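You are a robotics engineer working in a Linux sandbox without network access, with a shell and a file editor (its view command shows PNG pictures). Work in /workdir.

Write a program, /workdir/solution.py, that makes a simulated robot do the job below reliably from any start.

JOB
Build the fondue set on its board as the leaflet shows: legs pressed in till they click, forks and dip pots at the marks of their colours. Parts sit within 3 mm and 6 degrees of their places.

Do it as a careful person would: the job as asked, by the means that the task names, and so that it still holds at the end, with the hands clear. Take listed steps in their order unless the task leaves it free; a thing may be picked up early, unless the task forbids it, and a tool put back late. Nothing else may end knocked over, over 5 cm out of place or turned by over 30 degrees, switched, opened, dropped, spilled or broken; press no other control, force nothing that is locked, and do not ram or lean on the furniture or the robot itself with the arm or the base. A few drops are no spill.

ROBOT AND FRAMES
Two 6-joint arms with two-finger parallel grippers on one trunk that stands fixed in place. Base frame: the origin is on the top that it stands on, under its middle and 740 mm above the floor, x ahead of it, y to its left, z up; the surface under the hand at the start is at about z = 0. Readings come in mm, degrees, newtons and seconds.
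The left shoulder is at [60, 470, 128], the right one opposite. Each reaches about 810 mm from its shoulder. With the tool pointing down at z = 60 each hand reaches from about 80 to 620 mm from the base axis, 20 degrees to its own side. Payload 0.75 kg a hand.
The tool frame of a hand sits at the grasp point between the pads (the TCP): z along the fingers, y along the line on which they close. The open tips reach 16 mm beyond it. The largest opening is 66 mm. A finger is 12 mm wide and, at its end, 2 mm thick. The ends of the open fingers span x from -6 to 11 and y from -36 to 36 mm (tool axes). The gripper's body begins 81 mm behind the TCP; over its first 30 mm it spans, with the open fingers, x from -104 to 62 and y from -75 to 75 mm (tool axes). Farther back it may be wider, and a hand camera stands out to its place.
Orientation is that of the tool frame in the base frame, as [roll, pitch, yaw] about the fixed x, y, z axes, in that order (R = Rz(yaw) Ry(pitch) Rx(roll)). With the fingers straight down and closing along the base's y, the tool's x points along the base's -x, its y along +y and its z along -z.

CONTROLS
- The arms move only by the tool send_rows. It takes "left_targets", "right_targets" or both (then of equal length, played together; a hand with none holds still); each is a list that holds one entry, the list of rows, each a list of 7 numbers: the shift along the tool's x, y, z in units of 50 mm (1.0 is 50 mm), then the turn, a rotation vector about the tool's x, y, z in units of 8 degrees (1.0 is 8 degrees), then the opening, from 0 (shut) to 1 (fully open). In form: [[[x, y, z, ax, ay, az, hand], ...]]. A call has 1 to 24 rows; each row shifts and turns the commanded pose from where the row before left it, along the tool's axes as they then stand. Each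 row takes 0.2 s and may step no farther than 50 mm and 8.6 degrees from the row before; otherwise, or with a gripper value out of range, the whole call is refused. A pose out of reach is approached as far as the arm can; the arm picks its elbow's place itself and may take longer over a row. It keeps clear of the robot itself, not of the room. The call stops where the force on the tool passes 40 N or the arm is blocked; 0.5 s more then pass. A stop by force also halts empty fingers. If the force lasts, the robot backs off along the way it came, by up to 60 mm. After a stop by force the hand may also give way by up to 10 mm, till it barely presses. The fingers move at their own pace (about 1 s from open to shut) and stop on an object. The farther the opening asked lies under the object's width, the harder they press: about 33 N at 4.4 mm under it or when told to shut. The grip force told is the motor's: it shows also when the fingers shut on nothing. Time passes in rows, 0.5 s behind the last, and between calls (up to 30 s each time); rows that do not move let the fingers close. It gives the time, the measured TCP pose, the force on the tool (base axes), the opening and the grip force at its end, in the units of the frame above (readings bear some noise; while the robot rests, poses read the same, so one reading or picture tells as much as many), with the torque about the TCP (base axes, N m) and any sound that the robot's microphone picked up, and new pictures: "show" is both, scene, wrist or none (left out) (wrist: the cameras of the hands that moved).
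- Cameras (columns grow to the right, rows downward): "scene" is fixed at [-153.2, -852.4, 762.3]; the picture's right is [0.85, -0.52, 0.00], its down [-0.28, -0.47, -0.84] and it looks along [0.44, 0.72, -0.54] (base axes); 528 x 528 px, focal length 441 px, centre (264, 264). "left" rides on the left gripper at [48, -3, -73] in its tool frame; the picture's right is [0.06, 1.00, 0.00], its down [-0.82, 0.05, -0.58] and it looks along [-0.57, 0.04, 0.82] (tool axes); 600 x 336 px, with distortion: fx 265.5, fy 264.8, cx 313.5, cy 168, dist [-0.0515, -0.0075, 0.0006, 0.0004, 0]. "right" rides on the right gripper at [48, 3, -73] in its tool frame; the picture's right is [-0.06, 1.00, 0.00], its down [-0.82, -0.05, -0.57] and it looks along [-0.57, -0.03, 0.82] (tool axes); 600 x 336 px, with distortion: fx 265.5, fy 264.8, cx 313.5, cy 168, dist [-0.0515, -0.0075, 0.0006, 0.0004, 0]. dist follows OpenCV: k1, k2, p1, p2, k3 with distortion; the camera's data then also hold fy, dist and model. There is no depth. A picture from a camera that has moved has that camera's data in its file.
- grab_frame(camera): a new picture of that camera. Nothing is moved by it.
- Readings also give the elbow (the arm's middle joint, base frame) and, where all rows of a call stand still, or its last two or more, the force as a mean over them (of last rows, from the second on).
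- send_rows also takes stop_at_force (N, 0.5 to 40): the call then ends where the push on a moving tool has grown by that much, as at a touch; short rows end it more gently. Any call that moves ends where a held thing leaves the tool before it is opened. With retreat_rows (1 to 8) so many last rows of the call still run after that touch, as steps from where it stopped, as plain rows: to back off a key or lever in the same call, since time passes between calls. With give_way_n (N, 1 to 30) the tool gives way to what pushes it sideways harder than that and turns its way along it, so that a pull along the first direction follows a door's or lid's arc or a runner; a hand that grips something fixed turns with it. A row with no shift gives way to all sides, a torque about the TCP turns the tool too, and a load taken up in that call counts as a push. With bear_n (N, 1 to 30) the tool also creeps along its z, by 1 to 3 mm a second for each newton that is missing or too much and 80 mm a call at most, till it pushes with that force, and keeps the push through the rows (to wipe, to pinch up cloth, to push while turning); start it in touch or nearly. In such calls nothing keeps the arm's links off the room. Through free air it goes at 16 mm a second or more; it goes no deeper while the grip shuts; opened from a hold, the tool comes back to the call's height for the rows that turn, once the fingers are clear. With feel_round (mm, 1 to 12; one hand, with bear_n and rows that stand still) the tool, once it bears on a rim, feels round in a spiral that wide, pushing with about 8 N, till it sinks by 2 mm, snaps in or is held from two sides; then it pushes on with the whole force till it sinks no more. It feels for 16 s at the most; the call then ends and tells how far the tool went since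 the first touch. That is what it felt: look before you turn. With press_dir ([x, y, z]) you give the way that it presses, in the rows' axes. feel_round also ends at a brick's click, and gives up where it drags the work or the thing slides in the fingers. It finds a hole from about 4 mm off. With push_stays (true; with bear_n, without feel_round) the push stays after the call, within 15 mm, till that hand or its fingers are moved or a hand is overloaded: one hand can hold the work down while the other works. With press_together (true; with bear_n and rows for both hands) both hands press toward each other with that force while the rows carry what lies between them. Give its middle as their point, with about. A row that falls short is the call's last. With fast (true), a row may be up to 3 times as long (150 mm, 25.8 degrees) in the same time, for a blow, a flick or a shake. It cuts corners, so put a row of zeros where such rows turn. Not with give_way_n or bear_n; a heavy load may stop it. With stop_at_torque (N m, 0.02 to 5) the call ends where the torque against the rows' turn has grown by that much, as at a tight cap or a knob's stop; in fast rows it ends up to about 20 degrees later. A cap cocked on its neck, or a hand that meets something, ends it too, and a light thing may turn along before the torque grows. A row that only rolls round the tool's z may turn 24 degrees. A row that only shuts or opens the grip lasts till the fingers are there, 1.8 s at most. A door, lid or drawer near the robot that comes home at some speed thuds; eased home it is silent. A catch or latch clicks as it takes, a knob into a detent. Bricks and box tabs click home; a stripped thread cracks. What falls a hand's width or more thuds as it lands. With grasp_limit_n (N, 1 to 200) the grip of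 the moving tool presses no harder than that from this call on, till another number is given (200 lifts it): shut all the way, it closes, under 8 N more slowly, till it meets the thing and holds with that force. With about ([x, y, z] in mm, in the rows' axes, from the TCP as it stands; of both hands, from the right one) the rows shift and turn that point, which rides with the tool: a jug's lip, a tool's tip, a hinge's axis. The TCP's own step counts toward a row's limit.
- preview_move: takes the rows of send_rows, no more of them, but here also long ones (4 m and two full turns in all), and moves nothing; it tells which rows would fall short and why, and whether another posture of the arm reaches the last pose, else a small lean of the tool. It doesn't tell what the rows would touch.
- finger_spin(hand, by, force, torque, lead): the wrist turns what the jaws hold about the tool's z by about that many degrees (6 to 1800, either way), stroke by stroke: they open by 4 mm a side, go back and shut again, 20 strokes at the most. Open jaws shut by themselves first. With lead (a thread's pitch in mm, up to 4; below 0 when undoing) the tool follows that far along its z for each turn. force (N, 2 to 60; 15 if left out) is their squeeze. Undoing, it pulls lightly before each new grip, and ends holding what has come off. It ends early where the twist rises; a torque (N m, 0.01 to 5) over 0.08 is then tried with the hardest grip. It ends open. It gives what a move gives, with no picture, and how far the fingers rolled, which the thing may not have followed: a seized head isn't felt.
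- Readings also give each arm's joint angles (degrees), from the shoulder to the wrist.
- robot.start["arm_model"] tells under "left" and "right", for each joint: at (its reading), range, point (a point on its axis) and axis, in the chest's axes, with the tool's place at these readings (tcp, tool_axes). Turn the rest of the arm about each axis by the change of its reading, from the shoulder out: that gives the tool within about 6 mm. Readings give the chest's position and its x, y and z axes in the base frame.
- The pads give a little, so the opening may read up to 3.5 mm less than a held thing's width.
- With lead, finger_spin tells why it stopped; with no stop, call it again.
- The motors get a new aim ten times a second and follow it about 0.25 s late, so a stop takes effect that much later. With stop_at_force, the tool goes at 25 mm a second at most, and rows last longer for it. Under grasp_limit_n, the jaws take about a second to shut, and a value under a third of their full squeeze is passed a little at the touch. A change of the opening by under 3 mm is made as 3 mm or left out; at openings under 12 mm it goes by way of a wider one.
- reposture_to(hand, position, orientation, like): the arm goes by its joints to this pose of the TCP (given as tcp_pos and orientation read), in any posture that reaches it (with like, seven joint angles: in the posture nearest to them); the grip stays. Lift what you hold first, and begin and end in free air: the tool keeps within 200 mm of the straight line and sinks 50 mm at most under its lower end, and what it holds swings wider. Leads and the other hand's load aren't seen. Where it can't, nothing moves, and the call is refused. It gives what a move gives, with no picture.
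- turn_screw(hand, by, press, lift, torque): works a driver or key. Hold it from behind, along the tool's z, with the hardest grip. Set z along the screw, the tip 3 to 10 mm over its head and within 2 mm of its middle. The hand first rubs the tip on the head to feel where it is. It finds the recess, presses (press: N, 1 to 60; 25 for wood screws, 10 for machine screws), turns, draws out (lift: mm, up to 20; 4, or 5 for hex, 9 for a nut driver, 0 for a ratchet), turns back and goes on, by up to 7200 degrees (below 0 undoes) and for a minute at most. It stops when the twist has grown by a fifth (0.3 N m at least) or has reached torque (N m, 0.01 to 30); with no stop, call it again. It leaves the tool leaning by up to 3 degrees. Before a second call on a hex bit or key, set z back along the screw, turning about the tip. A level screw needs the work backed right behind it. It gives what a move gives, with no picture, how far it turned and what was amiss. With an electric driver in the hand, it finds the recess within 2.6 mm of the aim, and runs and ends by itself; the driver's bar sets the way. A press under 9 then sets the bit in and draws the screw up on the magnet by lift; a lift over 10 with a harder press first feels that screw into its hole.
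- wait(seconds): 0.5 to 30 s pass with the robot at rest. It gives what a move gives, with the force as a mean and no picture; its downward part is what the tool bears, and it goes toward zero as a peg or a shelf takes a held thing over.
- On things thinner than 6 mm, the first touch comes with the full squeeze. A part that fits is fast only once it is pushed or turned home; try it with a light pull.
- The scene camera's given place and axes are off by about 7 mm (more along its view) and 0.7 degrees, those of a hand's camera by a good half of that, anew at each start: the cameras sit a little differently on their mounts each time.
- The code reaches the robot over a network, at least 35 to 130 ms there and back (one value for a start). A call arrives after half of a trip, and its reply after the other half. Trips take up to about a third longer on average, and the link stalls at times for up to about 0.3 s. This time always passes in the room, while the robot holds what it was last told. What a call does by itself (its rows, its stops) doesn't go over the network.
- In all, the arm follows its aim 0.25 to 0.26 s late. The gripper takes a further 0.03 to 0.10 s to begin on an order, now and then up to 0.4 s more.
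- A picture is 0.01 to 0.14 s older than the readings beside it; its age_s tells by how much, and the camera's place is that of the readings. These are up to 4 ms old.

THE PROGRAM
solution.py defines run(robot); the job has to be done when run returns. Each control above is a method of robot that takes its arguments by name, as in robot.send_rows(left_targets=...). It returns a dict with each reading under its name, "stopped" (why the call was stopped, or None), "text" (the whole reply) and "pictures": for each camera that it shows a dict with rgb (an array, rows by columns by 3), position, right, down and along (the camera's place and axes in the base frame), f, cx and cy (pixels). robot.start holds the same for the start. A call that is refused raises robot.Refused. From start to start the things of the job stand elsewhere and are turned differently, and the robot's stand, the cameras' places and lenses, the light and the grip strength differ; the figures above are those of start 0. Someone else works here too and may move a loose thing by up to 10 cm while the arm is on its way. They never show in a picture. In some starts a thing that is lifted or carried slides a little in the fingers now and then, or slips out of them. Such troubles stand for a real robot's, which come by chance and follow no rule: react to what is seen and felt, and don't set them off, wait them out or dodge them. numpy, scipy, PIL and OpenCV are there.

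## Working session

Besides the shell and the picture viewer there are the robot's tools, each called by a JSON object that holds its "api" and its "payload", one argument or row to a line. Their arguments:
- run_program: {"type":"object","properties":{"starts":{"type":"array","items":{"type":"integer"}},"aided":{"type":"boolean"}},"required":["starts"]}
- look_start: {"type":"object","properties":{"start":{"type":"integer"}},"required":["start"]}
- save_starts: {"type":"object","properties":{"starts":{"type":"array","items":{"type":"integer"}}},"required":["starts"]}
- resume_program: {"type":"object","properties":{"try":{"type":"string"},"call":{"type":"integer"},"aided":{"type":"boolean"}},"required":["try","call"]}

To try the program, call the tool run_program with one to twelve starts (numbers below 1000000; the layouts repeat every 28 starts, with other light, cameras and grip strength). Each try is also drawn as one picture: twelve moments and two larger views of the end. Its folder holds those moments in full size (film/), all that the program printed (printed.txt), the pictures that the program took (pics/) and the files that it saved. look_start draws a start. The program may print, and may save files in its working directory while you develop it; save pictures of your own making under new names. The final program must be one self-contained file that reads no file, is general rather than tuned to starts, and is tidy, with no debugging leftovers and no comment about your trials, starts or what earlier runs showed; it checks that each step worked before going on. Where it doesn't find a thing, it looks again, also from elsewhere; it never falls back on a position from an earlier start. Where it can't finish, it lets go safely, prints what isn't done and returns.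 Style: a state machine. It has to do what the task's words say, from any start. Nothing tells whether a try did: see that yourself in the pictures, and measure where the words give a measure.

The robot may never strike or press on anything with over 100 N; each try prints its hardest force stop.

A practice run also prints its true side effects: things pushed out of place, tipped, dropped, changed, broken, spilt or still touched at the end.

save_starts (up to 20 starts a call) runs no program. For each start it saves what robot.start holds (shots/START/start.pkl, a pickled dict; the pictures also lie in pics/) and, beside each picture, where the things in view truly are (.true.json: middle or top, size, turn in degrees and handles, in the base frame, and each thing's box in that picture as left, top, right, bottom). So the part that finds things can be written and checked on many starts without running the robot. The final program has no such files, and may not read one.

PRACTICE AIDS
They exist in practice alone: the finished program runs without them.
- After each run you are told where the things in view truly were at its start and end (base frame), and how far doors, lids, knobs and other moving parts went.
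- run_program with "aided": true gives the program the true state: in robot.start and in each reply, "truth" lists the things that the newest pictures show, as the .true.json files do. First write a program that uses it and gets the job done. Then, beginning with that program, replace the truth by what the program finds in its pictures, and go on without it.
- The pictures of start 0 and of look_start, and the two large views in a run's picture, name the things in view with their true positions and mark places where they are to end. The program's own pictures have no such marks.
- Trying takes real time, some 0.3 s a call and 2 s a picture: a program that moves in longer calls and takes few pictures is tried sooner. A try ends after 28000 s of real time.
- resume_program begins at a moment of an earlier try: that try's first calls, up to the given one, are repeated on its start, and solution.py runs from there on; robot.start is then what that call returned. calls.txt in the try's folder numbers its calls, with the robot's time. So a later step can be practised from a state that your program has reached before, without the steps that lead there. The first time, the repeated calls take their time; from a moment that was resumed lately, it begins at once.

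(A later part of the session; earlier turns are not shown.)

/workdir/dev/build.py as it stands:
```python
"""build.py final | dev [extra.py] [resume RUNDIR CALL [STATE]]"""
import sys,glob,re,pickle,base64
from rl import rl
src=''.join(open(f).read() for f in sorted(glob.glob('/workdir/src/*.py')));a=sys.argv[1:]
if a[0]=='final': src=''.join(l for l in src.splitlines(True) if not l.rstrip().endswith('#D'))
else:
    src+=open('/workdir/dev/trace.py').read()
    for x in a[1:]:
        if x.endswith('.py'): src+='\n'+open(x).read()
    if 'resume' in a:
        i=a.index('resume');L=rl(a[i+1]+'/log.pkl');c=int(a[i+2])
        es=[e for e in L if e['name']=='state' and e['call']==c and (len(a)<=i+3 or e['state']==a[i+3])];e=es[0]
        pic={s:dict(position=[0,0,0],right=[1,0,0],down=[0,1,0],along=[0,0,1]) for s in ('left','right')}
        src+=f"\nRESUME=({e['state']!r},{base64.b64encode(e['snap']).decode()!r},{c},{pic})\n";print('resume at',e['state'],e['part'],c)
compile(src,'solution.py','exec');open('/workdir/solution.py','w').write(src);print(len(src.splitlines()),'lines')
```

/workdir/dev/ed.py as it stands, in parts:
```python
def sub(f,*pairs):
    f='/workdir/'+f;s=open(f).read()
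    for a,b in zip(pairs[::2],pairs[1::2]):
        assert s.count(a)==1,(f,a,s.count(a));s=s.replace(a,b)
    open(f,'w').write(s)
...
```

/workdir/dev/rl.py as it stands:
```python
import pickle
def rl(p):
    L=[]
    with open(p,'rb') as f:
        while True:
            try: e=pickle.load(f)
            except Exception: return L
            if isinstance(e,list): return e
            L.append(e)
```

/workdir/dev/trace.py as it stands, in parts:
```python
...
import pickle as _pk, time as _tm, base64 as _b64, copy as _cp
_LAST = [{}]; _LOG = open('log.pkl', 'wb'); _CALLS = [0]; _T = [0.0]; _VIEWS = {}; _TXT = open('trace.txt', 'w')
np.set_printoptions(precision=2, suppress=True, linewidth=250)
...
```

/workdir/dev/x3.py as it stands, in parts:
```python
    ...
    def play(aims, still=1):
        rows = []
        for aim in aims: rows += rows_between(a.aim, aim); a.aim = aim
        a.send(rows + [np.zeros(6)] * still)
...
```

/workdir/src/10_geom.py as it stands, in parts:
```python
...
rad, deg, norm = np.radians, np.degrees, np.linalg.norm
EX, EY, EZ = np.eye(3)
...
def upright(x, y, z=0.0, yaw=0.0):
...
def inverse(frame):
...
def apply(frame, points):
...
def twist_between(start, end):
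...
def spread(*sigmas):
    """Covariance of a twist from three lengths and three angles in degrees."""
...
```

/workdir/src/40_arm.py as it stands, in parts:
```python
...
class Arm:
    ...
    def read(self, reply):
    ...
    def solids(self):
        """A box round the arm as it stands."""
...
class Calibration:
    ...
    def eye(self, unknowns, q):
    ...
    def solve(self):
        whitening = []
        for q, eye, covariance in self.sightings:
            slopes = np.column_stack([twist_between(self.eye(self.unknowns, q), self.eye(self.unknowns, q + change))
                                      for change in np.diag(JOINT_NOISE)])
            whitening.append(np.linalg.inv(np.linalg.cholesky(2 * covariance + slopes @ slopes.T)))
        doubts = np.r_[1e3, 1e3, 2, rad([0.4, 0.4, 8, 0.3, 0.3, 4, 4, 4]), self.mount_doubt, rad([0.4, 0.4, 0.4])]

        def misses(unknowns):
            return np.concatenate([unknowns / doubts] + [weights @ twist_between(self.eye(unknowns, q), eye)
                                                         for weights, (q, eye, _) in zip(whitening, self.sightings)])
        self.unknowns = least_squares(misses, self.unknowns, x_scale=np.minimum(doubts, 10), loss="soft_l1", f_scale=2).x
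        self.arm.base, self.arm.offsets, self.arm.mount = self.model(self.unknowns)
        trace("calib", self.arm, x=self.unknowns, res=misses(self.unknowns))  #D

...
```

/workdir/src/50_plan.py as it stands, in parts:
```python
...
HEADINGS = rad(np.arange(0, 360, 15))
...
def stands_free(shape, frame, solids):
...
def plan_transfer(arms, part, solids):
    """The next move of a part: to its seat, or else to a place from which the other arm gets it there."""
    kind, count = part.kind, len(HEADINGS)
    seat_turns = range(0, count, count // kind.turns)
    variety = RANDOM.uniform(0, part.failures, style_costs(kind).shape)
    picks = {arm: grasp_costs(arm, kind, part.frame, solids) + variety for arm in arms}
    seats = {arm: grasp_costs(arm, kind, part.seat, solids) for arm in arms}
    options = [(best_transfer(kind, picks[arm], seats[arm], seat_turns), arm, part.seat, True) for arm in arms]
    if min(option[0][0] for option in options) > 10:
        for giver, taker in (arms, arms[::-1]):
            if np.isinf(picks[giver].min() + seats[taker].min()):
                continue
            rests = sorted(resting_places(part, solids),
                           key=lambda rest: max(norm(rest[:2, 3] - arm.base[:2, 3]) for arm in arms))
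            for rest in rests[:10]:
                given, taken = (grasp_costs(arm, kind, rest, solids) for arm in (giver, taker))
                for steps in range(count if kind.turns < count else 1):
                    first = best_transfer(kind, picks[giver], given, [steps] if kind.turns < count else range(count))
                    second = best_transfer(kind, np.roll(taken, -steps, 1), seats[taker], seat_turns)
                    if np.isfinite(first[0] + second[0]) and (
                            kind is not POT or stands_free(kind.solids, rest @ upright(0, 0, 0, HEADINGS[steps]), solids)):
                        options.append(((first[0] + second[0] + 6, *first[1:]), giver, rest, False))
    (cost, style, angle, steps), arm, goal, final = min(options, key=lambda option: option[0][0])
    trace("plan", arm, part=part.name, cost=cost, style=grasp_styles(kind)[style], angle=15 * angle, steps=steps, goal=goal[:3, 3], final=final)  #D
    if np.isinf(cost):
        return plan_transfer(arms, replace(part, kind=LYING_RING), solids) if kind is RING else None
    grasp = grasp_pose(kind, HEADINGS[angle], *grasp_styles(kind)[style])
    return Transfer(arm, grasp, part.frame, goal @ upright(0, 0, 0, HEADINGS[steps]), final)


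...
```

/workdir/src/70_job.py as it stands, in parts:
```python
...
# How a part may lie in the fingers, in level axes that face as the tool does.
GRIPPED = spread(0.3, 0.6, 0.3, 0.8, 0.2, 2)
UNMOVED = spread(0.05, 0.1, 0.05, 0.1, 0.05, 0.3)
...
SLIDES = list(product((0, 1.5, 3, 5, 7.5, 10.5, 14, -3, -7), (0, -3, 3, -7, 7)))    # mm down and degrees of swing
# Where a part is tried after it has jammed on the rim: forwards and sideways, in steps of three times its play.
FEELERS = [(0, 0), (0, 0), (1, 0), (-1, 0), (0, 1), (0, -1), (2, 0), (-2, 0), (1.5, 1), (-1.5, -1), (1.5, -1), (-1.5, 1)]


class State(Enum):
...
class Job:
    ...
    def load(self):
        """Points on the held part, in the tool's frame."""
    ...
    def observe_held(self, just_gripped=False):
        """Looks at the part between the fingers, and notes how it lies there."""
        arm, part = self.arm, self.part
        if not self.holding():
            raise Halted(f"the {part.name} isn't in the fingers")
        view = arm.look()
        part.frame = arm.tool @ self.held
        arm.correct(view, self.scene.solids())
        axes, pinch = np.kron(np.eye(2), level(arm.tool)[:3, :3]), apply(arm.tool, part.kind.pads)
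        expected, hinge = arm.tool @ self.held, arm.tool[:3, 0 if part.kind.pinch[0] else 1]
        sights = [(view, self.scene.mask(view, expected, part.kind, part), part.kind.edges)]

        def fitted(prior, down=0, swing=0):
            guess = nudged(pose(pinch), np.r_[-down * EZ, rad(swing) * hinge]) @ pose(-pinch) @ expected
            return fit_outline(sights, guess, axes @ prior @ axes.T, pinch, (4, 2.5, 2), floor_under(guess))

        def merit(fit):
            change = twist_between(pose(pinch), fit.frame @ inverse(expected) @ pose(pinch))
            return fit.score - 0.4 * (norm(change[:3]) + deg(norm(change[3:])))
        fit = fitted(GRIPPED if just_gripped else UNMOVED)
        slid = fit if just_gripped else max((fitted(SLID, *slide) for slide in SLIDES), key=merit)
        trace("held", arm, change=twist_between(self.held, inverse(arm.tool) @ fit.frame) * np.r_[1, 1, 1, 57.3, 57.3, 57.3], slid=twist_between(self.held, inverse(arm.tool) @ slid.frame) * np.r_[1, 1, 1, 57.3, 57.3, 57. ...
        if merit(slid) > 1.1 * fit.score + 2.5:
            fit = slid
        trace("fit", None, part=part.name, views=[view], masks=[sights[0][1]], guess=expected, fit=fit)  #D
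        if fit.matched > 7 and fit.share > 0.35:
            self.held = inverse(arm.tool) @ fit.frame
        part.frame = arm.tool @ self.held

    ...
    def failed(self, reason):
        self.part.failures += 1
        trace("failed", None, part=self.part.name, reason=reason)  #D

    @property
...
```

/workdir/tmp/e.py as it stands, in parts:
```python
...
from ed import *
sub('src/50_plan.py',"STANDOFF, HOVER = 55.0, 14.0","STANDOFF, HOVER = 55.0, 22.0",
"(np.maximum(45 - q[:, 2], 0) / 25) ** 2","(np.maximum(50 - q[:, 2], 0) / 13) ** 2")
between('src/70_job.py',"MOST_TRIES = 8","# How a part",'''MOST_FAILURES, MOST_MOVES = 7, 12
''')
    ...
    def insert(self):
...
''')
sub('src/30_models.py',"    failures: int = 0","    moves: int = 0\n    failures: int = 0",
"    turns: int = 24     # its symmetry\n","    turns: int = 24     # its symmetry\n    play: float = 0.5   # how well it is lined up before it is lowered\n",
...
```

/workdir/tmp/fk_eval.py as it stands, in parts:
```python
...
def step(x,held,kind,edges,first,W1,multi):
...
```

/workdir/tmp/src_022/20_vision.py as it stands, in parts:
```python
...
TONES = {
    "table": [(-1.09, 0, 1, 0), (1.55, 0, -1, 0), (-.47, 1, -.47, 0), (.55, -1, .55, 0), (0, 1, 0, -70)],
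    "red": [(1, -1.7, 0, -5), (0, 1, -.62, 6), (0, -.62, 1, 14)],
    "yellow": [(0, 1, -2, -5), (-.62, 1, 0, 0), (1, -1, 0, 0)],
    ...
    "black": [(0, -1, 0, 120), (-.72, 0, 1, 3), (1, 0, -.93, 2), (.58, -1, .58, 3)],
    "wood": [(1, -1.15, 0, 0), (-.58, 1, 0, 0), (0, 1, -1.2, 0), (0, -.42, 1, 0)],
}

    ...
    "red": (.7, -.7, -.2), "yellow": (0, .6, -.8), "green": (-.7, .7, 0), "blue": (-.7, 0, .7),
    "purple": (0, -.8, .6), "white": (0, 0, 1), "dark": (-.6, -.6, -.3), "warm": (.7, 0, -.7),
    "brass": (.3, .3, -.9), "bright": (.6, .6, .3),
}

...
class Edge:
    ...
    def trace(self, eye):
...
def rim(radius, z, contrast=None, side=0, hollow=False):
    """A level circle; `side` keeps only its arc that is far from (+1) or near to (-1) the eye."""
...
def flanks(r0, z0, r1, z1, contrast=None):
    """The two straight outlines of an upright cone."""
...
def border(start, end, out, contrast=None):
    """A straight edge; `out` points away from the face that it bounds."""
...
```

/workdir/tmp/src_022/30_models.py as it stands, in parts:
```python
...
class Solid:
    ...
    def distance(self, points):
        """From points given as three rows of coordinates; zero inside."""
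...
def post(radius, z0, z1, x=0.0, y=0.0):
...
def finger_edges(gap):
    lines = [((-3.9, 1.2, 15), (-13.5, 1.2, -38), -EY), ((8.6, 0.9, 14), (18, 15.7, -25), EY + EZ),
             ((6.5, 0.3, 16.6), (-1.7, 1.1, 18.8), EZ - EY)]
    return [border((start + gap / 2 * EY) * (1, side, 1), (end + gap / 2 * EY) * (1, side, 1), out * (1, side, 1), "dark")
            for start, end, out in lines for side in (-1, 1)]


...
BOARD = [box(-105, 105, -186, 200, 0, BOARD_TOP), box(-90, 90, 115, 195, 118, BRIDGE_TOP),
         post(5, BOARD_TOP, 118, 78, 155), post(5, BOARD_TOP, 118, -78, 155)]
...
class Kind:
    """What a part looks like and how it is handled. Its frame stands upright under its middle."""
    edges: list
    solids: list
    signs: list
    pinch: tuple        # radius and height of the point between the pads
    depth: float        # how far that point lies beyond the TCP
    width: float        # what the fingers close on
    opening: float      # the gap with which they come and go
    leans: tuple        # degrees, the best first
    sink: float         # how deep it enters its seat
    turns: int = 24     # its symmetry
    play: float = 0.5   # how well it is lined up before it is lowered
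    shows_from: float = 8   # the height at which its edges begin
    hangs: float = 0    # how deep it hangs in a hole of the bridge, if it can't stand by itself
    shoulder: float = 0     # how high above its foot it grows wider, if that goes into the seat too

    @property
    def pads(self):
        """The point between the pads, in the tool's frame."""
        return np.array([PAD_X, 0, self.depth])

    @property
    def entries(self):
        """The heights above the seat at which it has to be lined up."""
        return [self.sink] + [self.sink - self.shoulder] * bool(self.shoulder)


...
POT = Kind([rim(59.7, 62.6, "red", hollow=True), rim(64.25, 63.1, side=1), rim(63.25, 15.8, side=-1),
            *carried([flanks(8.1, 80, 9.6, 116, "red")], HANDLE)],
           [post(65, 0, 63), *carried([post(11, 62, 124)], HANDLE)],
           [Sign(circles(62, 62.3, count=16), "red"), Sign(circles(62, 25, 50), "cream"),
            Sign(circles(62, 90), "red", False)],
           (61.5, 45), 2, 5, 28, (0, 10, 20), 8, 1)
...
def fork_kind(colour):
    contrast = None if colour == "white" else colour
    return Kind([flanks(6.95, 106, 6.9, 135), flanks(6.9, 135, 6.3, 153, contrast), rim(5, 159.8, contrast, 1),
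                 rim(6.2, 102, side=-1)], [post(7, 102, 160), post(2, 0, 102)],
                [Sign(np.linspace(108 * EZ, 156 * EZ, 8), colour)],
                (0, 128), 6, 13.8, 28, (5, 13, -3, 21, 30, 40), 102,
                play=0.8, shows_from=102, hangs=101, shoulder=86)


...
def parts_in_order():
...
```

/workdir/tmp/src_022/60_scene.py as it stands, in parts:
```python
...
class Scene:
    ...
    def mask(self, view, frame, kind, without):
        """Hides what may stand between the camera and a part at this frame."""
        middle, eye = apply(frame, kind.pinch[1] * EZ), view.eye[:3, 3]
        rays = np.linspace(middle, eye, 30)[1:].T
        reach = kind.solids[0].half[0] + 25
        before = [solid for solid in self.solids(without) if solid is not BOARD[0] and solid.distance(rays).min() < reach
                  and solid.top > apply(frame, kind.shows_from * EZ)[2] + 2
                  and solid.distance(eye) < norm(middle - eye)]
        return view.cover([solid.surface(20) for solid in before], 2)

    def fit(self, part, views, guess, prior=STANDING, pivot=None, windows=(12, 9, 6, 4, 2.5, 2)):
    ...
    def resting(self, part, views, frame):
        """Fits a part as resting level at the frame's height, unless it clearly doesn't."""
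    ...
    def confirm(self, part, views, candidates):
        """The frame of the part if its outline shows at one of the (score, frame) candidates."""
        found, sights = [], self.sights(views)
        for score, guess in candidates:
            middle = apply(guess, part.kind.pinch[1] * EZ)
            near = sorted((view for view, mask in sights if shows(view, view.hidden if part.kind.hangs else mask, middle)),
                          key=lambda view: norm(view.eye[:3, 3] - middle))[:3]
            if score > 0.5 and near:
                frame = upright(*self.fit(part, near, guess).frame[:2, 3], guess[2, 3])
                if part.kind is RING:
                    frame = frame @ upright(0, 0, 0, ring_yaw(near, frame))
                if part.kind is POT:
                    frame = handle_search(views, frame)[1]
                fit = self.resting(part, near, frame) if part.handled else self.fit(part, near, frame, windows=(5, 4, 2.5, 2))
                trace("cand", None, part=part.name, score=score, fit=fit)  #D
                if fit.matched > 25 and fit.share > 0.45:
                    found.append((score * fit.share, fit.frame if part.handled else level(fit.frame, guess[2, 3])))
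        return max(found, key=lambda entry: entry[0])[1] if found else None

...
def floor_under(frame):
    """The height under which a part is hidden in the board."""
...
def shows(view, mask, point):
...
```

```bash
cd /workdir; export OMP_NUM_THREADS=1 OPENBLAS_NUM_THREADS=1; cat > tmp/e1.py <<'E'
import sys,re;sys.path.insert(0,'dev')
from ed import *
sub('src/30_models.py','''    shoulder: float = 0     # how high above its foot it grows wider, if that goes into the seat too
''','''    shoulder: float = 0     # how high above its foot it grows wider, if that goes into the seat too
    off_mark: list = None   # surer edges for use away from the mark of its own colour
''','''    return Kind([flanks(6.95, 106, 6.9, 135), flanks(6.9, 135, 6.3, 153, contrast), rim(5, 159.8, contrast, 1),
                 rim(6.2, 102, side=-1)], [post(7, 102, 160), post(2, 0, 102)],
''','''    handle = [flanks(6.95, 106, 6.9, 135), flanks(6.9, 135, 6.3, 153, contrast), rim(5, 159.8, contrast, 1)]
    return Kind([*handle, rim(6.2, 102, side=-1)], [post(7, 102, 160), post(2, 0, 102)],
''','play=0.8, shows_from=102, hangs=101, shoulder=86)','play=0.8, shows_from=102, hangs=101, shoulder=86, off_mark=[*handle, rim(6.2, 102, contrast, -1)])')
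sub('src/70_job.py','''        sights = [(view, self.scene.mask(view, expected, part.kind, part), part.kind.edges)]
''','''        off_mark = part.kind.off_mark and norm((expected - part.seat)[:2, 3]) > 100
        edges = part.kind.off_mark if off_mark else part.kind.edges
        sights = [(view, self.scene.mask(view, expected, part.kind, part), edges)]
        windows = (8, 6, 4, 2.5, 2) if just_gripped and off_mark else (4, 2.5, 2)
''','pinch, (4, 2.5, 2), floor_under(guess))','pinch, windows, floor_under(guess))',
'GRIPPED = spread(0.3, 0.6, 0.3, 0.8, 0.2, 2)','GRIPPED = spread(0.3, 0.6, 0.7, 0.8, 0.2, 2)',
'''        self.part.failures += 1
        trace("failed"''','''        self.part.failures += 1
        print(f"Trouble with the {self.part.name}: {reason}.")
        trace("failed"''',
'''# Where a part is tried after it has jammed on the rim: forwards and sideways, in steps of three times its play.
FEELERS = [(0, 0), (0, 0), (1, 0), (-1, 0), (0, 1), (0, -1), (2, 0), (-2, 0), (1.5, 1), (-1.5, -1), (1.5, -1), (-1.5, 1)]
''','''# Where a part is tried after it has jammed on the rim: forwards and sideways, in steps of three times its play.
FEELERS = [(0, 0), (0, 0), (1, 0), (-1, 0), (0, 1), (0, -1), (2, 0), (-2, 0),
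           (1.5, 1), (-1.5, -1), (1.5, -1), (-1.5, 1)]
''')
sub('src/20_vision.py','''    "table": [(-1.09, 0, 1, 0), (1.55, 0, -1, 0), (-.47, 1, -.47, 0), (.55, -1, .55, 0), (0, 1, 0, -70)],
''','','''    "wood": [(1, -1.15, 0, 0), (-.58, 1, 0, 0), (0, 1, -1.2, 0), (0, -.42, 1, 0)],
''','','''"dark": (-.6, -.6, -.3), "warm": (.7, 0, -.7),
    "brass": (.3, .3, -.9), "bright": (.6, .6, .3),''','''"brass": (.3, .3, -.9),
    "dark": (-.6, -.6, -.3), "bright": (.6, .6, .3),''')
s=open('src/10_geom.py').read();open('src/10_geom.py','w').write(s.rstrip('\n')+'\n')
sub('src/30_models.py','''    return [border((start + gap / 2 * EY) * (1, side, 1), (end + gap / 2 * EY) * (1, side, 1), out * (1, side, 1), "dark")
            for start, end, out in lines for side in (-1, 1)]''','''    return [border((start + gap / 2 * EY) * mirror, (end + gap / 2 * EY) * mirror, out * mirror, "dark")
            for start, end, out in lines for mirror in ((1, -1, 1), (1, 1, 1))]''')
sub('src/40_arm.py','''        self.unknowns = least_squares(misses, self.unknowns, x_scale=np.minimum(doubts, 10), loss="soft_l1", f_scale=2).x
''','''        scales = np.minimum(doubts, 10)
        self.unknowns = least_squares(misses, self.unknowns, x_scale=scales, loss="soft_l1", f_scale=2).x
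''')
sub('src/50_plan.py','''                    if np.isfinite(first[0] + second[0]) and (
                            kind is not POT or stands_free(kind.solids, rest @ upright(0, 0, 0, HEADINGS[steps]), solids)):
''','''                    turned = rest @ upright(0, 0, 0, HEADINGS[steps])
                    if np.isfinite(first[0] + second[0]) and (
                            kind is not POT or stands_free(kind.solids, turned, solids)):
''')
sub('src/60_scene.py','''        before = [solid for solid in self.solids(without) if solid is not BOARD[0] and solid.distance(rays).min() < reach
                  and solid.top > apply(frame, kind.shows_from * EZ)[2] + 2
                  and solid.distance(eye) < norm(middle - eye)]
''','''        lowest = apply(frame, kind.shows_from * EZ)[2]
        before = [solid for solid in self.solids(without) if solid is not BOARD[0] and solid.top > lowest + 2
                  and solid.distance(rays).min() < reach and solid.distance(eye) < norm(middle - eye)]
''','''            near = sorted((view for view, mask in sights if shows(view, view.hidden if part.kind.hangs else mask, middle)),
                          key=lambda view: norm(view.eye[:3, 3] - middle))[:3]
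''','''            showing = [view for view, mask in sights if shows(view, view.hidden if part.kind.hangs else mask, middle)]
            near = sorted(showing, key=lambda view: norm(view.eye[:3, 3] - middle))[:3]
''','''                fit = self.resting(part, near, frame) if part.handled else self.fit(part, near, frame, windows=(5, 4, 2.5, 2))
''','''                fit = (self.resting(part, near, frame) if part.handled
                       else self.fit(part, near, frame, windows=(5, 4, 2.5, 2)))
''')
E
python3 tmp/e1.py; python3 dev/build.py final; awk 'length>120{print FILENAME": "FNR": "length}' solution.py
cat > tmp/ot.py <<'E'
exec(open('tmp/fk_eval.py').read().split("if __name__")[0])
O=pickle.load(open('tmp/others.pkl','rb'));K={p.name:p.kind for p in parts_in_order()};import collections;D=collections.defaultdict(list)
for o in O:
    x=o['seq'][0];kind=K[o['part']];h0=inverse(x['tool'])@x['guess']
    a,fa,_=step(x,h0,kind,kind.edges,True,[(4,2.5,2)],spread(.3,.6,.3,.8,.2,2));b,fb,_=step(x,h0,kind,kind.edges,True,[(4,2.5,2)],GRIPPED)
    D[o['part'].split()[-1] if 'leg' not in o['part'] else 'leg'].append(np.r_[twist_between(a,b)*np.r_[1,1,1,57.3,57.3,57.3],fb.share-fa.share])
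for k,v in D.items(): v=np.array(v);print(k,len(v),v.mean(0),abs(v).max(0))
E
python3 tmp/ot.py
```

```text
1795 lines
burner 16 [ 0.05 -0.   -0.08 -0.01  0.04  0.   -0.01] [0.18 0.03 0.19 0.2  0.09 0.02 0.05]
snuffer 17 [ 0.06 -0.01 -0.35  0.03  0.02  0.    0.06] [0.19 0.15 1.24 0.38 0.08 0.05 0.39]
leg 39 [ 0.01 -0.02 -0.17  0.02  0.02 -0.01  0.02] [0.17 0.22 1.14 0.36 0.2  0.29 0.19]
ring 16 [ 0.08  0.05 -0.    0.08 -0.01 -0.17  0.02] [0.61 0.48 0.66 0.41 0.13 0.88 0.13]
pot 56 [-0.05 -0.   -0.02  0.01  0.    0.01  0.01] [2.44 0.54 1.25 0.53 0.06 2.27 0.22]
lid 16 [ 0.01  0.06 -0.31  0.04  0.04  0.24  0.08] [0.64 0.75 2.6  0.26 0.39 3.17 0.66]
```

```bash
cd /workdir; python3 dev/build.py dev; df -h /workdir | tail -1; du -sh runs
```

```text
1900 lines
/dev/vda        252G  6.2G   75G   8% /
3.8G	runs
```

{"api": "run_program", "payload": {
  "starts": [71,72,73,74,75,76,77,78],
  "aided": true
}}

```text
start 71: the program ran to its end; ended at 1164 s after 693 calls; force stops 0; side effects: none; picture: runs/024_start71/film.png
truly, at the start (base frame, mm): red fondue fork middle [287.0, 646.0, 106.0], turned -70.0 degrees; yellow fondue fork middle [320.0, 700.0, 106.0], turned -70.0 degrees; green fondue fork middle [334.0, 663.0, 106.0], turned -70.0 degrees; blue fondue fork middle [226.0, 666.0, 106.0], turned -70.0 degrees; white fondue fork middle [240.0, 629.0, 106.0], turned -70.0 degrees; purple fondue fork middle [273.0, 683.0, 106.0], turned -70.0 degrees; trivet ring middle [323.0, 458.0, 21.0], turned -93.0 degrees; spirit burner middle [492.0, 292.0, 18.0], turned -111.0 degrees; brass snuffer middle [493.0, 602.0, 12.0], turned -161.0 degrees; fondue pot middle [205.0, -318.0, 32.0], turned -178.0 degrees; fondue pot lid middle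 [583.0, -261.0, 20.0], turned -178.0 degrees; green dip pot middle [366.0, -187.0, 19.0], turned -55.0 degrees; yellow dip pot middle [153.0, -73.0, 19.0], turned -180.0 degrees; blue dip pot middle [252.0, -151.0, 19.0], turned 38.0 degrees; burner stand leg middle [246.0, 584.0, 53.0], turned -70.0 degrees; burner stand leg middle [302.0, 604.0, 53.0], turned -70.0 degrees
truly, at the end (base frame, mm): red fondue fork middle [269.0, 324.0, 109.0], turned 151.0 degrees; yellow fondue fork middle [321.0, 324.0, 109.0], turned 151.0 degrees; green fondue fork middle [371.0, 324.0, 109.0], turned 120.0 degrees; blue fondue fork middle [270.0, 285.0, 109.0], turned -165.0 degrees; white fondue fork middle [321.0, 284.0, 109.0], turned 150.0 degrees; purple fondue fork middle [370.0, 285.0, 109.0], turned 151.0 degrees; trivet ring middle [320.0, 150.0, 96.0], turned 151.0 degrees; fondue pot middle [349.0, 151.0, 124.0], turned -88.0 degrees; fondue pot lid middle [320.0, 150.0, 168.0], turned -101.0 degrees; green dip pot middle [252.0, -5.0, 30.0], turned -80.0 degrees; yellow dip pot middle [321.0, -4.0, 30.0], turned 148.0 degrees; blue dip pot middle [389.0, -6.0, 30.0], turned 33.0 degrees; burner stand leg middle [287.0, 93.0, 56.0], turned 121.0 degrees; fork drying rack middle [286.0, 648.0, 64.0], turned -70.0 degrees; ring rest middle [323.0, 458.0, 9.0], turned -93.0 degrees; fondue board middle [320.0, 150.0, 66.0], turned -90.0 degrees
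Trouble with the leg 1: not seated.

start 72: the program ran to its end; ended at 1114 s after 650 calls; force stops 0; side effects: none; picture: runs/024_start72/film.png
truly, at the start (base frame, mm): red fondue fork middle [422.0, 445.0, 106.0], turned -106.0 degrees; yellow fondue fork middle [481.0, 470.0, 106.0], turned -106.0 degrees; green fondue fork middle [470.0, 432.0, 106.0], turned -106.0 degrees; blue fondue fork middle [385.0, 497.0, 106.0], turned -106.0 degrees; white fondue fork middle [374.0, 459.0, 106.0], turned -106.0 degrees; purple fondue fork middle [433.0, 484.0, 106.0], turned -106.0 degrees; trivet ring middle [256.0, 247.0, 21.0], turned -89.0 degrees; spirit burner middle [547.0, 254.0, 18.0], turned 108.0 degrees; brass snuffer middle [406.0, 284.0, 12.0], turned -3.0 degrees; fondue pot middle [288.0, -523.0, 32.0], turned 109.0 degrees; fondue pot lid middle [508.0, -510.0, 20.0], turned -110.0 degrees; green dip pot middle [519.0, -346.0, 19.0], turned 77.0 degrees; yellow dip pot middle [228.0, -317.0, 19.0], turned -99.0 degrees; blue dip pot middle [348.0, -341.0, 19.0], turned -107.0 degrees; burner stand leg middle [352.0, 419.0, 53.0], turned -106.0 degrees; burner stand leg middle [410.0, 403.0, 53.0], turned -106.0 degrees
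truly, at the end (base frame, mm): red fondue fork middle [269.0, 125.0, 109.0], turned 168.0 degrees; yellow fondue fork middle [321.0, 125.0, 109.0], turned 165.0 degrees; green fondue fork middle [371.0, 124.0, 109.0], turned 120.0 degrees; blue fondue fork middle [270.0, 85.0, 109.0], turned -149.0 degrees; white fondue fork middle [321.0, 84.0, 109.0], turned 125.0 degrees; purple fondue fork middle [371.0, 85.0, 109.0], turned -45.0 degrees; trivet ring middle [320.0, -49.0, 96.0], turned 30.0 degrees; spirit burner middle [320.0, -51.0, 29.0], turned 64.0 degrees; brass snuffer middle [319.0, -50.0, 52.0], turned -32.0 degrees; fondue pot middle [348.0, -49.0, 124.0], turned -90.0 degrees; fondue pot lid middle [321.0, -50.0, 168.0], turned -52.0 degrees; green dip pot middle [253.0, -204.0, 30.0], turned 92.0 degrees; yellow dip pot middle [319.0, -205.0, 30.0], turned -99.0 degrees; blue dip pot middle [388.0, -204.0, 30.0], turned -69.0 degrees; burner stand leg middle [287.0, 7.0, 56.0], turned -136.0 degrees; burner stand leg middle [287.0, -107.0, 56.0], turned 104.0 degrees

start 73: the program ran to its end; ended at 1062 s after 646 calls; force stops 0; side effects: none; picture: runs/024_start73/film.png
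truly, at the start (base frame, mm): red fondue fork middle [339.0, 425.0, 106.0], turned -92.0 degrees; yellow fondue fork middle [390.0, 463.0, 106.0], turned -92.0 degrees; green fondue fork middle [389.0, 423.0, 106.0], turned -92.0 degrees; blue fondue fork middle [290.0, 467.0, 106.0], turned -92.0 degrees; white fondue fork middle [289.0, 427.0, 106.0], turned -92.0 degrees; purple fondue fork middle [340.0, 465.0, 106.0], turned -92.0 degrees; trivet ring middle [250.0, 255.0, 21.0], turned -101.0 degrees; spirit burner middle [437.0, 281.0, 18.0], turned -39.0 degrees; brass snuffer middle [585.0, 335.0, 12.0], turned -19.0 degrees; fondue pot middle [287.0, -533.0, 32.0], turned 51.0 degrees; fondue pot lid middle [577.0, -366.0, 20.0], turned -80.0 degrees; green dip pot middle [390.0, -305.0, 19.0], turned 35.0 degrees; yellow dip pot middle [82.0, -298.0, 19.0], turned 176.0 degrees; burner stand leg middle [277.0, 383.0, 53.0], turned -92.0 degrees; burner stand leg middle [337.0, 381.0, 53.0], turned -92.0 degrees; burner stand leg middle [397.0, 379.0, 53.0], turned -92.0 degrees
truly, at the end (base frame, mm): red fondue fork middle [271.0, 125.0, 109.0], turned -165.0 degrees; yellow fondue fork middle [320.0, 125.0, 109.0], turned -180.0 degrees; green fondue fork middle [371.0, 124.0, 109.0], turned -75.0 degrees; blue fondue fork middle [270.0, 85.0, 109.0], turned -134.0 degrees; white fondue fork middle [321.0, 84.0, 109.0], turned 165.0 degrees; purple fondue fork middle [370.0, 84.0, 109.0], turned -44.0 degrees; trivet ring middle [320.0, -50.0, 96.0], turned -90.0 degrees; spirit burner middle [321.0, -50.0, 29.0], turned -69.0 degrees; brass snuffer middle [320.0, -50.0, 52.0], turned -63.0 degrees; fondue pot middle [349.0, -52.0, 124.0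], turned -92.0 degrees; fondue pot lid middle [321.0, -49.0, 168.0], turned -35.0 degrees; green dip pot middle [252.0, -205.0, 30.0], turned 39.0 degrees; yellow dip pot middle [320.0, -205.0, 30.0], turned 132.0 degrees; blue dip pot middle [389.0, -204.0, 30.0], turned -11.0 degrees; burner stand leg middle [287.0, 7.0, 56.0], turned -135.0 degrees; burner stand leg middle [287.0, -107.0, 56.0], turned 107.0 degrees
Trouble with the lid: not where it was.

start 74: the program ran to its end; ended at 1080 s after 636 calls; force stops 0; side effects: none; picture: runs/024_start74/film.png
truly, at the start (base frame, mm): red fondue fork middle [422.0, 469.0, 106.0], turned -124.0 degrees; yellow fondue fork middle [486.0, 474.0, 106.0], turned -124.0 degrees; green fondue fork middle [464.0, 441.0, 106.0], turned -124.0 degrees; blue fondue fork middle [403.0, 530.0, 106.0], turned -124.0 degrees; white fondue fork middle [381.0, 497.0, 106.0], turned -124.0 degrees; purple fondue fork middle [444.0, 502.0, 106.0], turned -124.0 degrees; trivet ring middle [276.0, 265.0, 21.0], turned -92.0 degrees; spirit burner middle [540.0, 220.0, 18.0], turned -34.0 degrees; brass snuffer middle [493.0, 4.0, 12.0], turned 173.0 degrees; fondue pot middle [239.0, -516.0, 32.0], turned -4.0 degrees; fondue pot lid middle [577.0, -568.0, 20.0], turned -127.0 degrees; green dip pot middle [362.0, -417.0, 19.0], turned -56.0 degrees; yellow dip pot middle [34.0, -172.0, 19.0], turned -106.0 degrees; blue dip pot middle [126.0, -303.0, 19.0], turned -176.0 degrees; burner stand leg middle [348.0, 465.0, 53.0], turned -124.0 degrees; burner stand leg middle [398.0, 432.0, 53.0], turned -124.0 degrees
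truly, at the end (base frame, mm): red fondue fork middle [270.0, 124.0, 109.0], turned 166.0 degrees; yellow fondue fork middle [321.0, 124.0, 109.0], turned 151.0 degrees; green fondue fork middle [370.0, 124.0, 109.0], turned 119.0 degrees; blue fondue fork middle [271.0, 85.0, 109.0], turned -164.0 degrees; white fondue fork middle [321.0, 84.0, 109.0], turned 135.0 degrees; purple fondue fork middle [371.0, 85.0, 109.0], turned -45.0 degrees; trivet ring middle [321.0, -50.0, 96.0], turned -90.0 degrees; spirit burner middle [321.0, -50.0, 29.0], turned -5.0 degrees; brass snuffer middle [322.0, -50.0, 52.0], turned 156.0 degrees; fondue pot middle [349.0, -49.0, 124.0], turned -90.0 degrees; fondue pot lid middle [321.0, -50.0, 168.0], turned -78.0 degrees; green dip pot middle [252.0, -205.0, 30.0], turned -79.0 degrees; yellow dip pot middle [320.0, -205.0, 30.0], turned -135.0 degrees; blue dip pot middle [388.0, -204.0, 30.0], turned 145.0 degrees; burner stand leg middle [287.0, 7.0, 56.0], turned -139.0 degrees; burner stand leg middle [287.0, -107.0, 56.0], turned 104.0 degrees
Trouble with the burner: not where it was.

start 75: the program ran to its end; ended at 1136 s after 689 calls; force stops 0; side effects: none; picture: runs/024_start75/film.png
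truly, at the start (base frame, mm): red fondue fork middle [246.0, 663.0, 106.0], turned -67.0 degrees; yellow fondue fork middle [277.0, 719.0, 106.0], turned -67.0 degrees; green fondue fork middle [292.0, 682.0, 106.0], turned -67.0 degrees; blue fondue fork middle [185.0, 680.0, 106.0], turned -67.0 degrees; white fondue fork middle [200.0, 643.0, 106.0], turned -67.0 degrees; purple fondue fork middle [231.0, 700.0, 106.0], turned -67.0 degrees; trivet ring middle [384.0, 448.0, 21.0], turned -85.0 degrees; spirit burner middle [549.0, 483.0, 18.0], turned -158.0 degrees; brass snuffer middle [239.0, 510.0, 12.0], turned 57.0 degrees; fondue pot middle [230.0, -273.0, 32.0], turned 35.0 degrees; fondue pot lid middle [507.0, -326.0, 20.0], turned 156.0 degrees; green dip pot middle [476.0, -158.0, 19.0], turned 32.0 degrees; yellow dip pot middle [127.0, 0.0, 19.0], turned -73.0 degrees; blue dip pot middle [301.0, -100.0, 19.0], turned 93.0 degrees; burner stand leg middle [208.0, 599.0, 53.0], turned -67.0 degrees; burner stand leg middle [264.0, 622.0, 53.0], turned -67.0 degrees
truly, at the end (base frame, mm): red fondue fork middle [270.0, 325.0, 109.0], turned -179.0 degrees; yellow fondue fork middle [321.0, 324.0, 109.0], turned 166.0 degrees; green fondue fork middle [371.0, 325.0, 109.0], turned 107.0 degrees; blue fondue fork middle [270.0, 285.0, 109.0], turned -145.0 degrees; white fondue fork middle [321.0, 284.0, 109.0], turned 135.0 degrees; purple fondue fork middle [371.0, 285.0, 109.0], turned 124.0 degrees; trivet ring middle [320.0, 149.0, 96.0], turned 150.0 degrees; fondue pot middle [350.0, 148.0, 124.0], turned -93.0 degrees; fondue pot lid middle [322.0, 149.0, 168.0], turned 171.0 degrees; green dip pot middle [251.0, -5.0, 30.0], turned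 20.0 degrees; yellow dip pot middle [321.0, -4.0, 30.0], turned -58.0 degrees; blue dip pot middle [387.0, -4.0, 30.0], turned 112.0 degrees; burner stand leg middle [287.0, 93.0, 56.0], turned 120.0 degrees; fork drying rack middle [246.0, 664.0, 64.0], turned -67.0 degrees; ring rest middle [384.0, 448.0, 9.0], turned -85.0 degrees; fondue board middle [320.0, 150.0, 66.0], turned -90.0 degrees
Stopped in LIFT: stopped in row 7 (left hand): the held thing left the tool; the commanded pose is now the measured one
Trouble with the trivet ring: stopped.

start 76: the program ran to its end; ended at 1238 s after 735 calls; force stops 0; side effects: none; picture: runs/024_start76/film.png
truly, at the start (base frame, mm): red fondue fork middle [319.0, 447.0, 106.0], turned -112.0 degrees; yellow fondue fork middle [377.0, 473.0, 106.0], turned -117.0 degrees; green fondue fork middle [367.0, 434.0, 106.0], turned -115.0 degrees; blue fondue fork middle [281.0, 499.0, 106.0], turned -106.0 degrees; white fondue fork middle [271.0, 460.0, 106.0], turned -113.0 degrees; purple fondue fork middle [329.0, 486.0, 106.0], turned -114.0 degrees; trivet ring middle [240.0, 257.0, 21.0], turned -82.0 degrees; spirit burner middle [466.0, 233.0, 18.0], turned -103.0 degrees; brass snuffer middle [479.0, 354.0, 12.0], turned 86.0 degrees; fondue pot middle [233.0, -494.0, 32.0], turned 26.0 degrees; fondue pot lid middle [601.0, -382.0, 20.0], turned -92.0 degrees; green dip pot middle [429.0, -365.0, 19.0], turned 42.0 degrees; blue dip pot middle [309.0, -319.0, 19.0], turned -111.0 degrees; burner stand leg middle [249.0, 420.0, 53.0], turned -106.0 degrees; burner stand leg middle [307.0, 405.0, 53.0], turned -106.0 degrees; burner stand leg middle [366.0, 390.0, 53.0],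 turned -104.0 degrees
truly, at the end (base frame, mm): red fondue fork middle [270.0, 124.0, 109.0], turned -172.0 degrees; yellow fondue fork middle [321.0, 124.0, 109.0], turned 169.0 degrees; green fondue fork middle [370.0, 125.0, 109.0], turned 110.0 degrees; blue fondue fork middle [271.0, 84.0, 109.0], turned -136.0 degrees; white fondue fork middle [320.0, 85.0, 109.0], turned 127.0 degrees; purple fondue fork middle [371.0, 85.0, 109.0], turned -69.0 degrees; trivet ring middle [320.0, -50.0, 96.0], turned -90.0 degrees; spirit burner middle [319.0, -51.0, 29.0], turned -105.0 degrees; brass snuffer middle [320.0, -50.0, 52.0], turned -11.0 degrees; fondue pot middle [349.0, -50.0, 124.0], turned -91.0 degrees; fondue pot lid middle [321.0, -50.0, 168.0], turned -47.0 degrees; green dip pot middle [252.0, -205.0, 30.0], turned 23.0 degrees; yellow dip pot middle [320.0, -205.0, 30.0], turned -110.0 degrees; blue dip pot middle [388.0, -205.0, 30.0], turned -105.0 degrees; burner stand leg middle [287.0, 7.0, 56.0], turned -136.0 degrees; burner stand leg middle [287.0, -107.0, 56.0], turned 106.0 degrees
Trouble with the snuffer: not seated.
Trouble with the pot: not where it was.

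start 77: the program ran to its end; ended at 1815 s after 1107 calls; force stops 0; side effects: none; picture: runs/024_start77/film.png
truly, at the start (base frame, mm): red fondue fork middle [372.0, 311.0, 106.0], turned -72.0 degrees; yellow fondue fork middle [408.0, 364.0, 106.0], turned -72.0 degrees; green fondue fork middle [420.0, 326.0, 106.0], turned -72.0 degrees; blue fondue fork middle [313.0, 334.0, 106.0], turned -72.0 degrees; white fondue fork middle [325.0, 296.0, 106.0], turned -72.0 degrees; purple fondue fork middle [360.0, 349.0, 106.0], turned -72.0 degrees; trivet ring middle [250.0, 109.0, 21.0], turned -102.0 degrees; spirit burner middle [525.0, 124.0, 18.0], turned -171.0 degrees; brass snuffer middle [385.0, 121.0, 12.0], turned -87.0 degrees; fondue pot middle [164.0, -649.0, 32.0], turned 165.0 degrees; fondue pot lid middle [626.0, -585.0, 20.0], turned -26.0 degrees; green dip pot middle [416.0, -541.0, 19.0], turned 102.0 degrees; yellow dip pot middle [223.0, -484.0, 19.0], turned -66.0 degrees; blue dip pot middle [320.0, -469.0, 19.0], turned -75.0 degrees; burner stand leg middle [328.0, 251.0, 53.0], turned -72.0 degrees; burner stand leg middle [386.0, 269.0, 53.0], turned -72.0 degrees
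truly, at the end (base frame, mm): red fondue fork middle [270.0, -26.0, 109.0], turned -122.0 degrees; yellow fondue fork middle [321.0, -26.0, 109.0], turned -121.0 degrees; green fondue fork middle [370.0, -26.0, 109.0], turned 133.0 degrees; blue fondue fork middle [270.0, -66.0, 109.0], turned -120.0 degrees; white fondue fork middle [320.0, -66.0, 109.0], turned 164.0 degrees; purple fondue fork middle [336.0, 393.0, 136.0], turned 21.0 degrees; trivet ring middle [320.0, -200.0, 96.0], turned -90.0 degrees; spirit burner middle [321.0, -200.0, 29.0], turned 128.0 degrees; brass snuffer middle [321.0, -199.0, 52.0], turned -176.0 degrees; fondue pot middle [349.0, -197.0, 124.0], turned -86.0 degrees; fondue pot lid middle [320.0, -200.0, 168.0], turned 18.0 degrees; green dip pot middle [253.0, -354.0, 30.0], turned 143.0 degrees; yellow dip pot middle [320.0, -354.0, 30.0], turned -16.0 degrees; blue dip pot middle [388.0, -355.0, 30.0], turned -1.0 degrees; burner stand leg middle [287.0, -143.0, 56.0], turned 130.0 degrees; burner stand leg middle [287.0, -257.0, 56.0], turned 138.0 degrees
Trouble with the pot: not seen at its place.
Trouble with the yellow dip pot: not where it was.
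Trouble with the purple fork: it doesn't go down.
Trouble with the purple fork: not seen at its place.
Trouble with the purple fork: not where it was.
Not done: the purple fork isn't in its place.
Not done: the white fork isn't in its place.
Not done: the blue fork isn't in its place.
Not done: the green fork isn't in its place.
Not done: the yellow fork isn't in its place.
Not done: the red fork isn't in its place.

start 78: the program ran to its end; ended at 1189 s after 724 calls; force stops 0; side effects: none; picture: runs/024_start78/film.png
truly, at the start (base frame, mm): red fondue fork middle [259.0, 638.0, 106.0], turned -77.0 degrees; yellow fondue fork middle [299.0, 688.0, 106.0], turned -77.0 degrees; green fondue fork middle [308.0, 649.0, 106.0], turned -77.0 degrees; blue fondue fork middle [201.0, 665.0, 106.0], turned -77.0 degrees; white fondue fork middle [210.0, 626.0, 106.0], turned -77.0 degrees; purple fondue fork middle [250.0, 677.0, 106.0], turned -77.0 degrees; trivet ring middle [250.0, 457.0, 21.0], turned -93.0 degrees; spirit burner middle [430.0, 466.0, 18.0], turned 129.0 degrees; brass snuffer middle [539.0, 490.0, 12.0], turned -124.0 degrees; fondue pot middle [167.0, -256.0, 32.0], turned 176.0 degrees; fondue pot lid middle [578.0, -185.0, 20.0], turned 131.0 degrees; green dip pot middle [419.0, -107.0, 19.0], turned -74.0 degrees; yellow dip pot middle [176.0, -102.0, 19.0], turned 142.0 degrees; blue dip pot middle [297.0, -126.0, 19.0], turned -69.0 degrees; burner stand leg middle [210.0, 581.0, 53.0], turned -77.0 degrees; burner stand leg middle [269.0, 595.0, 53.0], turned -77.0 degrees
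truly, at the end (base frame, mm): red fondue fork middle [270.0, 325.0, 109.0], turned 150.0 degrees; yellow fondue fork middle [321.0, 325.0, 109.0], turned 151.0 degrees; green fondue fork middle [371.0, 324.0, 109.0], turned 120.0 degrees; blue fondue fork middle [271.0, 285.0, 109.0], turned -180.0 degrees; white fondue fork middle [321.0, 284.0, 109.0], turned 136.0 degrees; purple fondue fork middle [371.0, 284.0, 109.0], turned 136.0 degrees; trivet ring middle [320.0, 149.0, 96.0], turned 150.0 degrees; fondue pot middle [349.0, 149.0, 124.0], turned -90.0 degrees; fondue pot lid middle [320.0, 150.0, 168.0], turned -138.0 degrees; green dip pot middle [253.0, -4.0, 30.0], turned -113.0 degrees; yellow dip pot middle [320.0, -5.0, 30.0], turned 113.0 degrees; blue dip pot middle [389.0, -5.0, 30.0], turned -74.0 degrees; burner stand leg middle [287.0, 207.0, 56.0], turned -136.0 degrees; fork drying rack middle [258.0, 639.0, 64.0], turned -77.0 degrees; ring rest middle [250.0, 457.0, 9.0], turned -93.0 degrees; fondue board middle [320.0, 150.0, 66.0], turned -90.0 degrees
Trouble with the snuffer: not seated.
```

```bash
cd /workdir; grep "failed\|halt\|Traceback\|jam " runs/024_*/trace.txt | sed 's/runs.024_start//; s/trace.txt//' | cut -c1-100; grep -n "=====" runs/024_start77/trace.txt | grep "purple" | awk '{print $1,$4}' | tr '\n' ';' | sed 's/[0-9]*://g' | cut -c1-900
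```

```text
71/:160 295   failed part=leg 1 reason=not seated
72/:626 1070   jam part=red fork jams=1
73/:350 617   failed part=lid reason=not where it was
73/:567 934   jam part=green fork jams=1
74/:73 176   failed part=burner reason=not where it was
75/:270 461   halt reason=stopped in row 7 (left hand): the held thing left the tool; the commanded 
75/:270 461   failed part=trivet ring reason=stopped
76/:129 257   failed part=snuffer reason=not seated
76/:353 643   failed part=pot reason=not where it was
76/:537 924   jam part=purple fork jams=1
77/:206 369   jam part=leg 1 jams=1
77/:369 620   jam part=leg 3 jams=1
77/:375 628   jam part=leg 3 jams=2
77/:512 834   failed part=pot reason=not seen at its place
77/:586 954   failed part=yellow dip pot reason=not where it was
77/:657 1058   jam part=purple fork jams=1
77/:665 1069   jam part=purple fork jams=2
77/:675 1082   jam part=purple fork jams=3
77/:683 1092   jam part=purple fork jams=4
77/:687 1098   jam part=purple fork jams=5
77/:697 1111   jam part=purple fork jams=6
77/:705 1121   jam part=purple fork jams=7
77/:715 1135   jam part=purple fork jams=8
77/:725 1148   jam part=purple fork jams=9
77/:729 1154   jam part=purple fork jams=10
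77/:737 1164   jam part=purple fork jams=11
77/:745 1175   jam part=purple fork jams=12
77/:745 1175   failed part=purple fork reason=it doesn't go down
77/:756 1192   jam part=purple fork jams=1
77/:768 1208   jam part=purple fork jams=1
77/:787 1251   failed part=purple fork reason=not seen at its place
77/:796 1272   failed part=purple fork reason=not where it was
78/:109 208   failed part=snuffer reason=not seated
637 PLAN;637 APPROACH;641 GRASP;648 LIFT;650 CARRY;653 ALIGN;655 LOWER;657 ALIGN;663 LOWER;665 ALIGN;673 LOWER;675 ALIGN;681 LOWER;683 ALIGN;685 LOWER;687 ALIGN;695 LOWER;697 ALIGN;703 LOWER;705 ALIGN;713 LOWER;715 ALIGN;723 LOWER;725 ALIGN;727 LOWER;729 ALIGN;735 LOWER;737 ALIGN;743 LOWER;745 LIFT;747 CARRY;750 ALIGN;754 LOWER;756 ALIGN;758 LOWER;760 ALIGN;766 LOWER;768 ALIGN;770 LOWER;772 RELEASE;774 VERIFY;787 SEARCH;791 CHOOSE;791 PLAN;791 APPROACH;795 GRASP;796 SEARCH;806 CHOOSE;806 PLAN;806 SURVEY;863 CHOOSE;863 PLAN;863 SURVEY;919 CHOOSE;919 PLAN;919 FINISH;919 CHOOSE;
```

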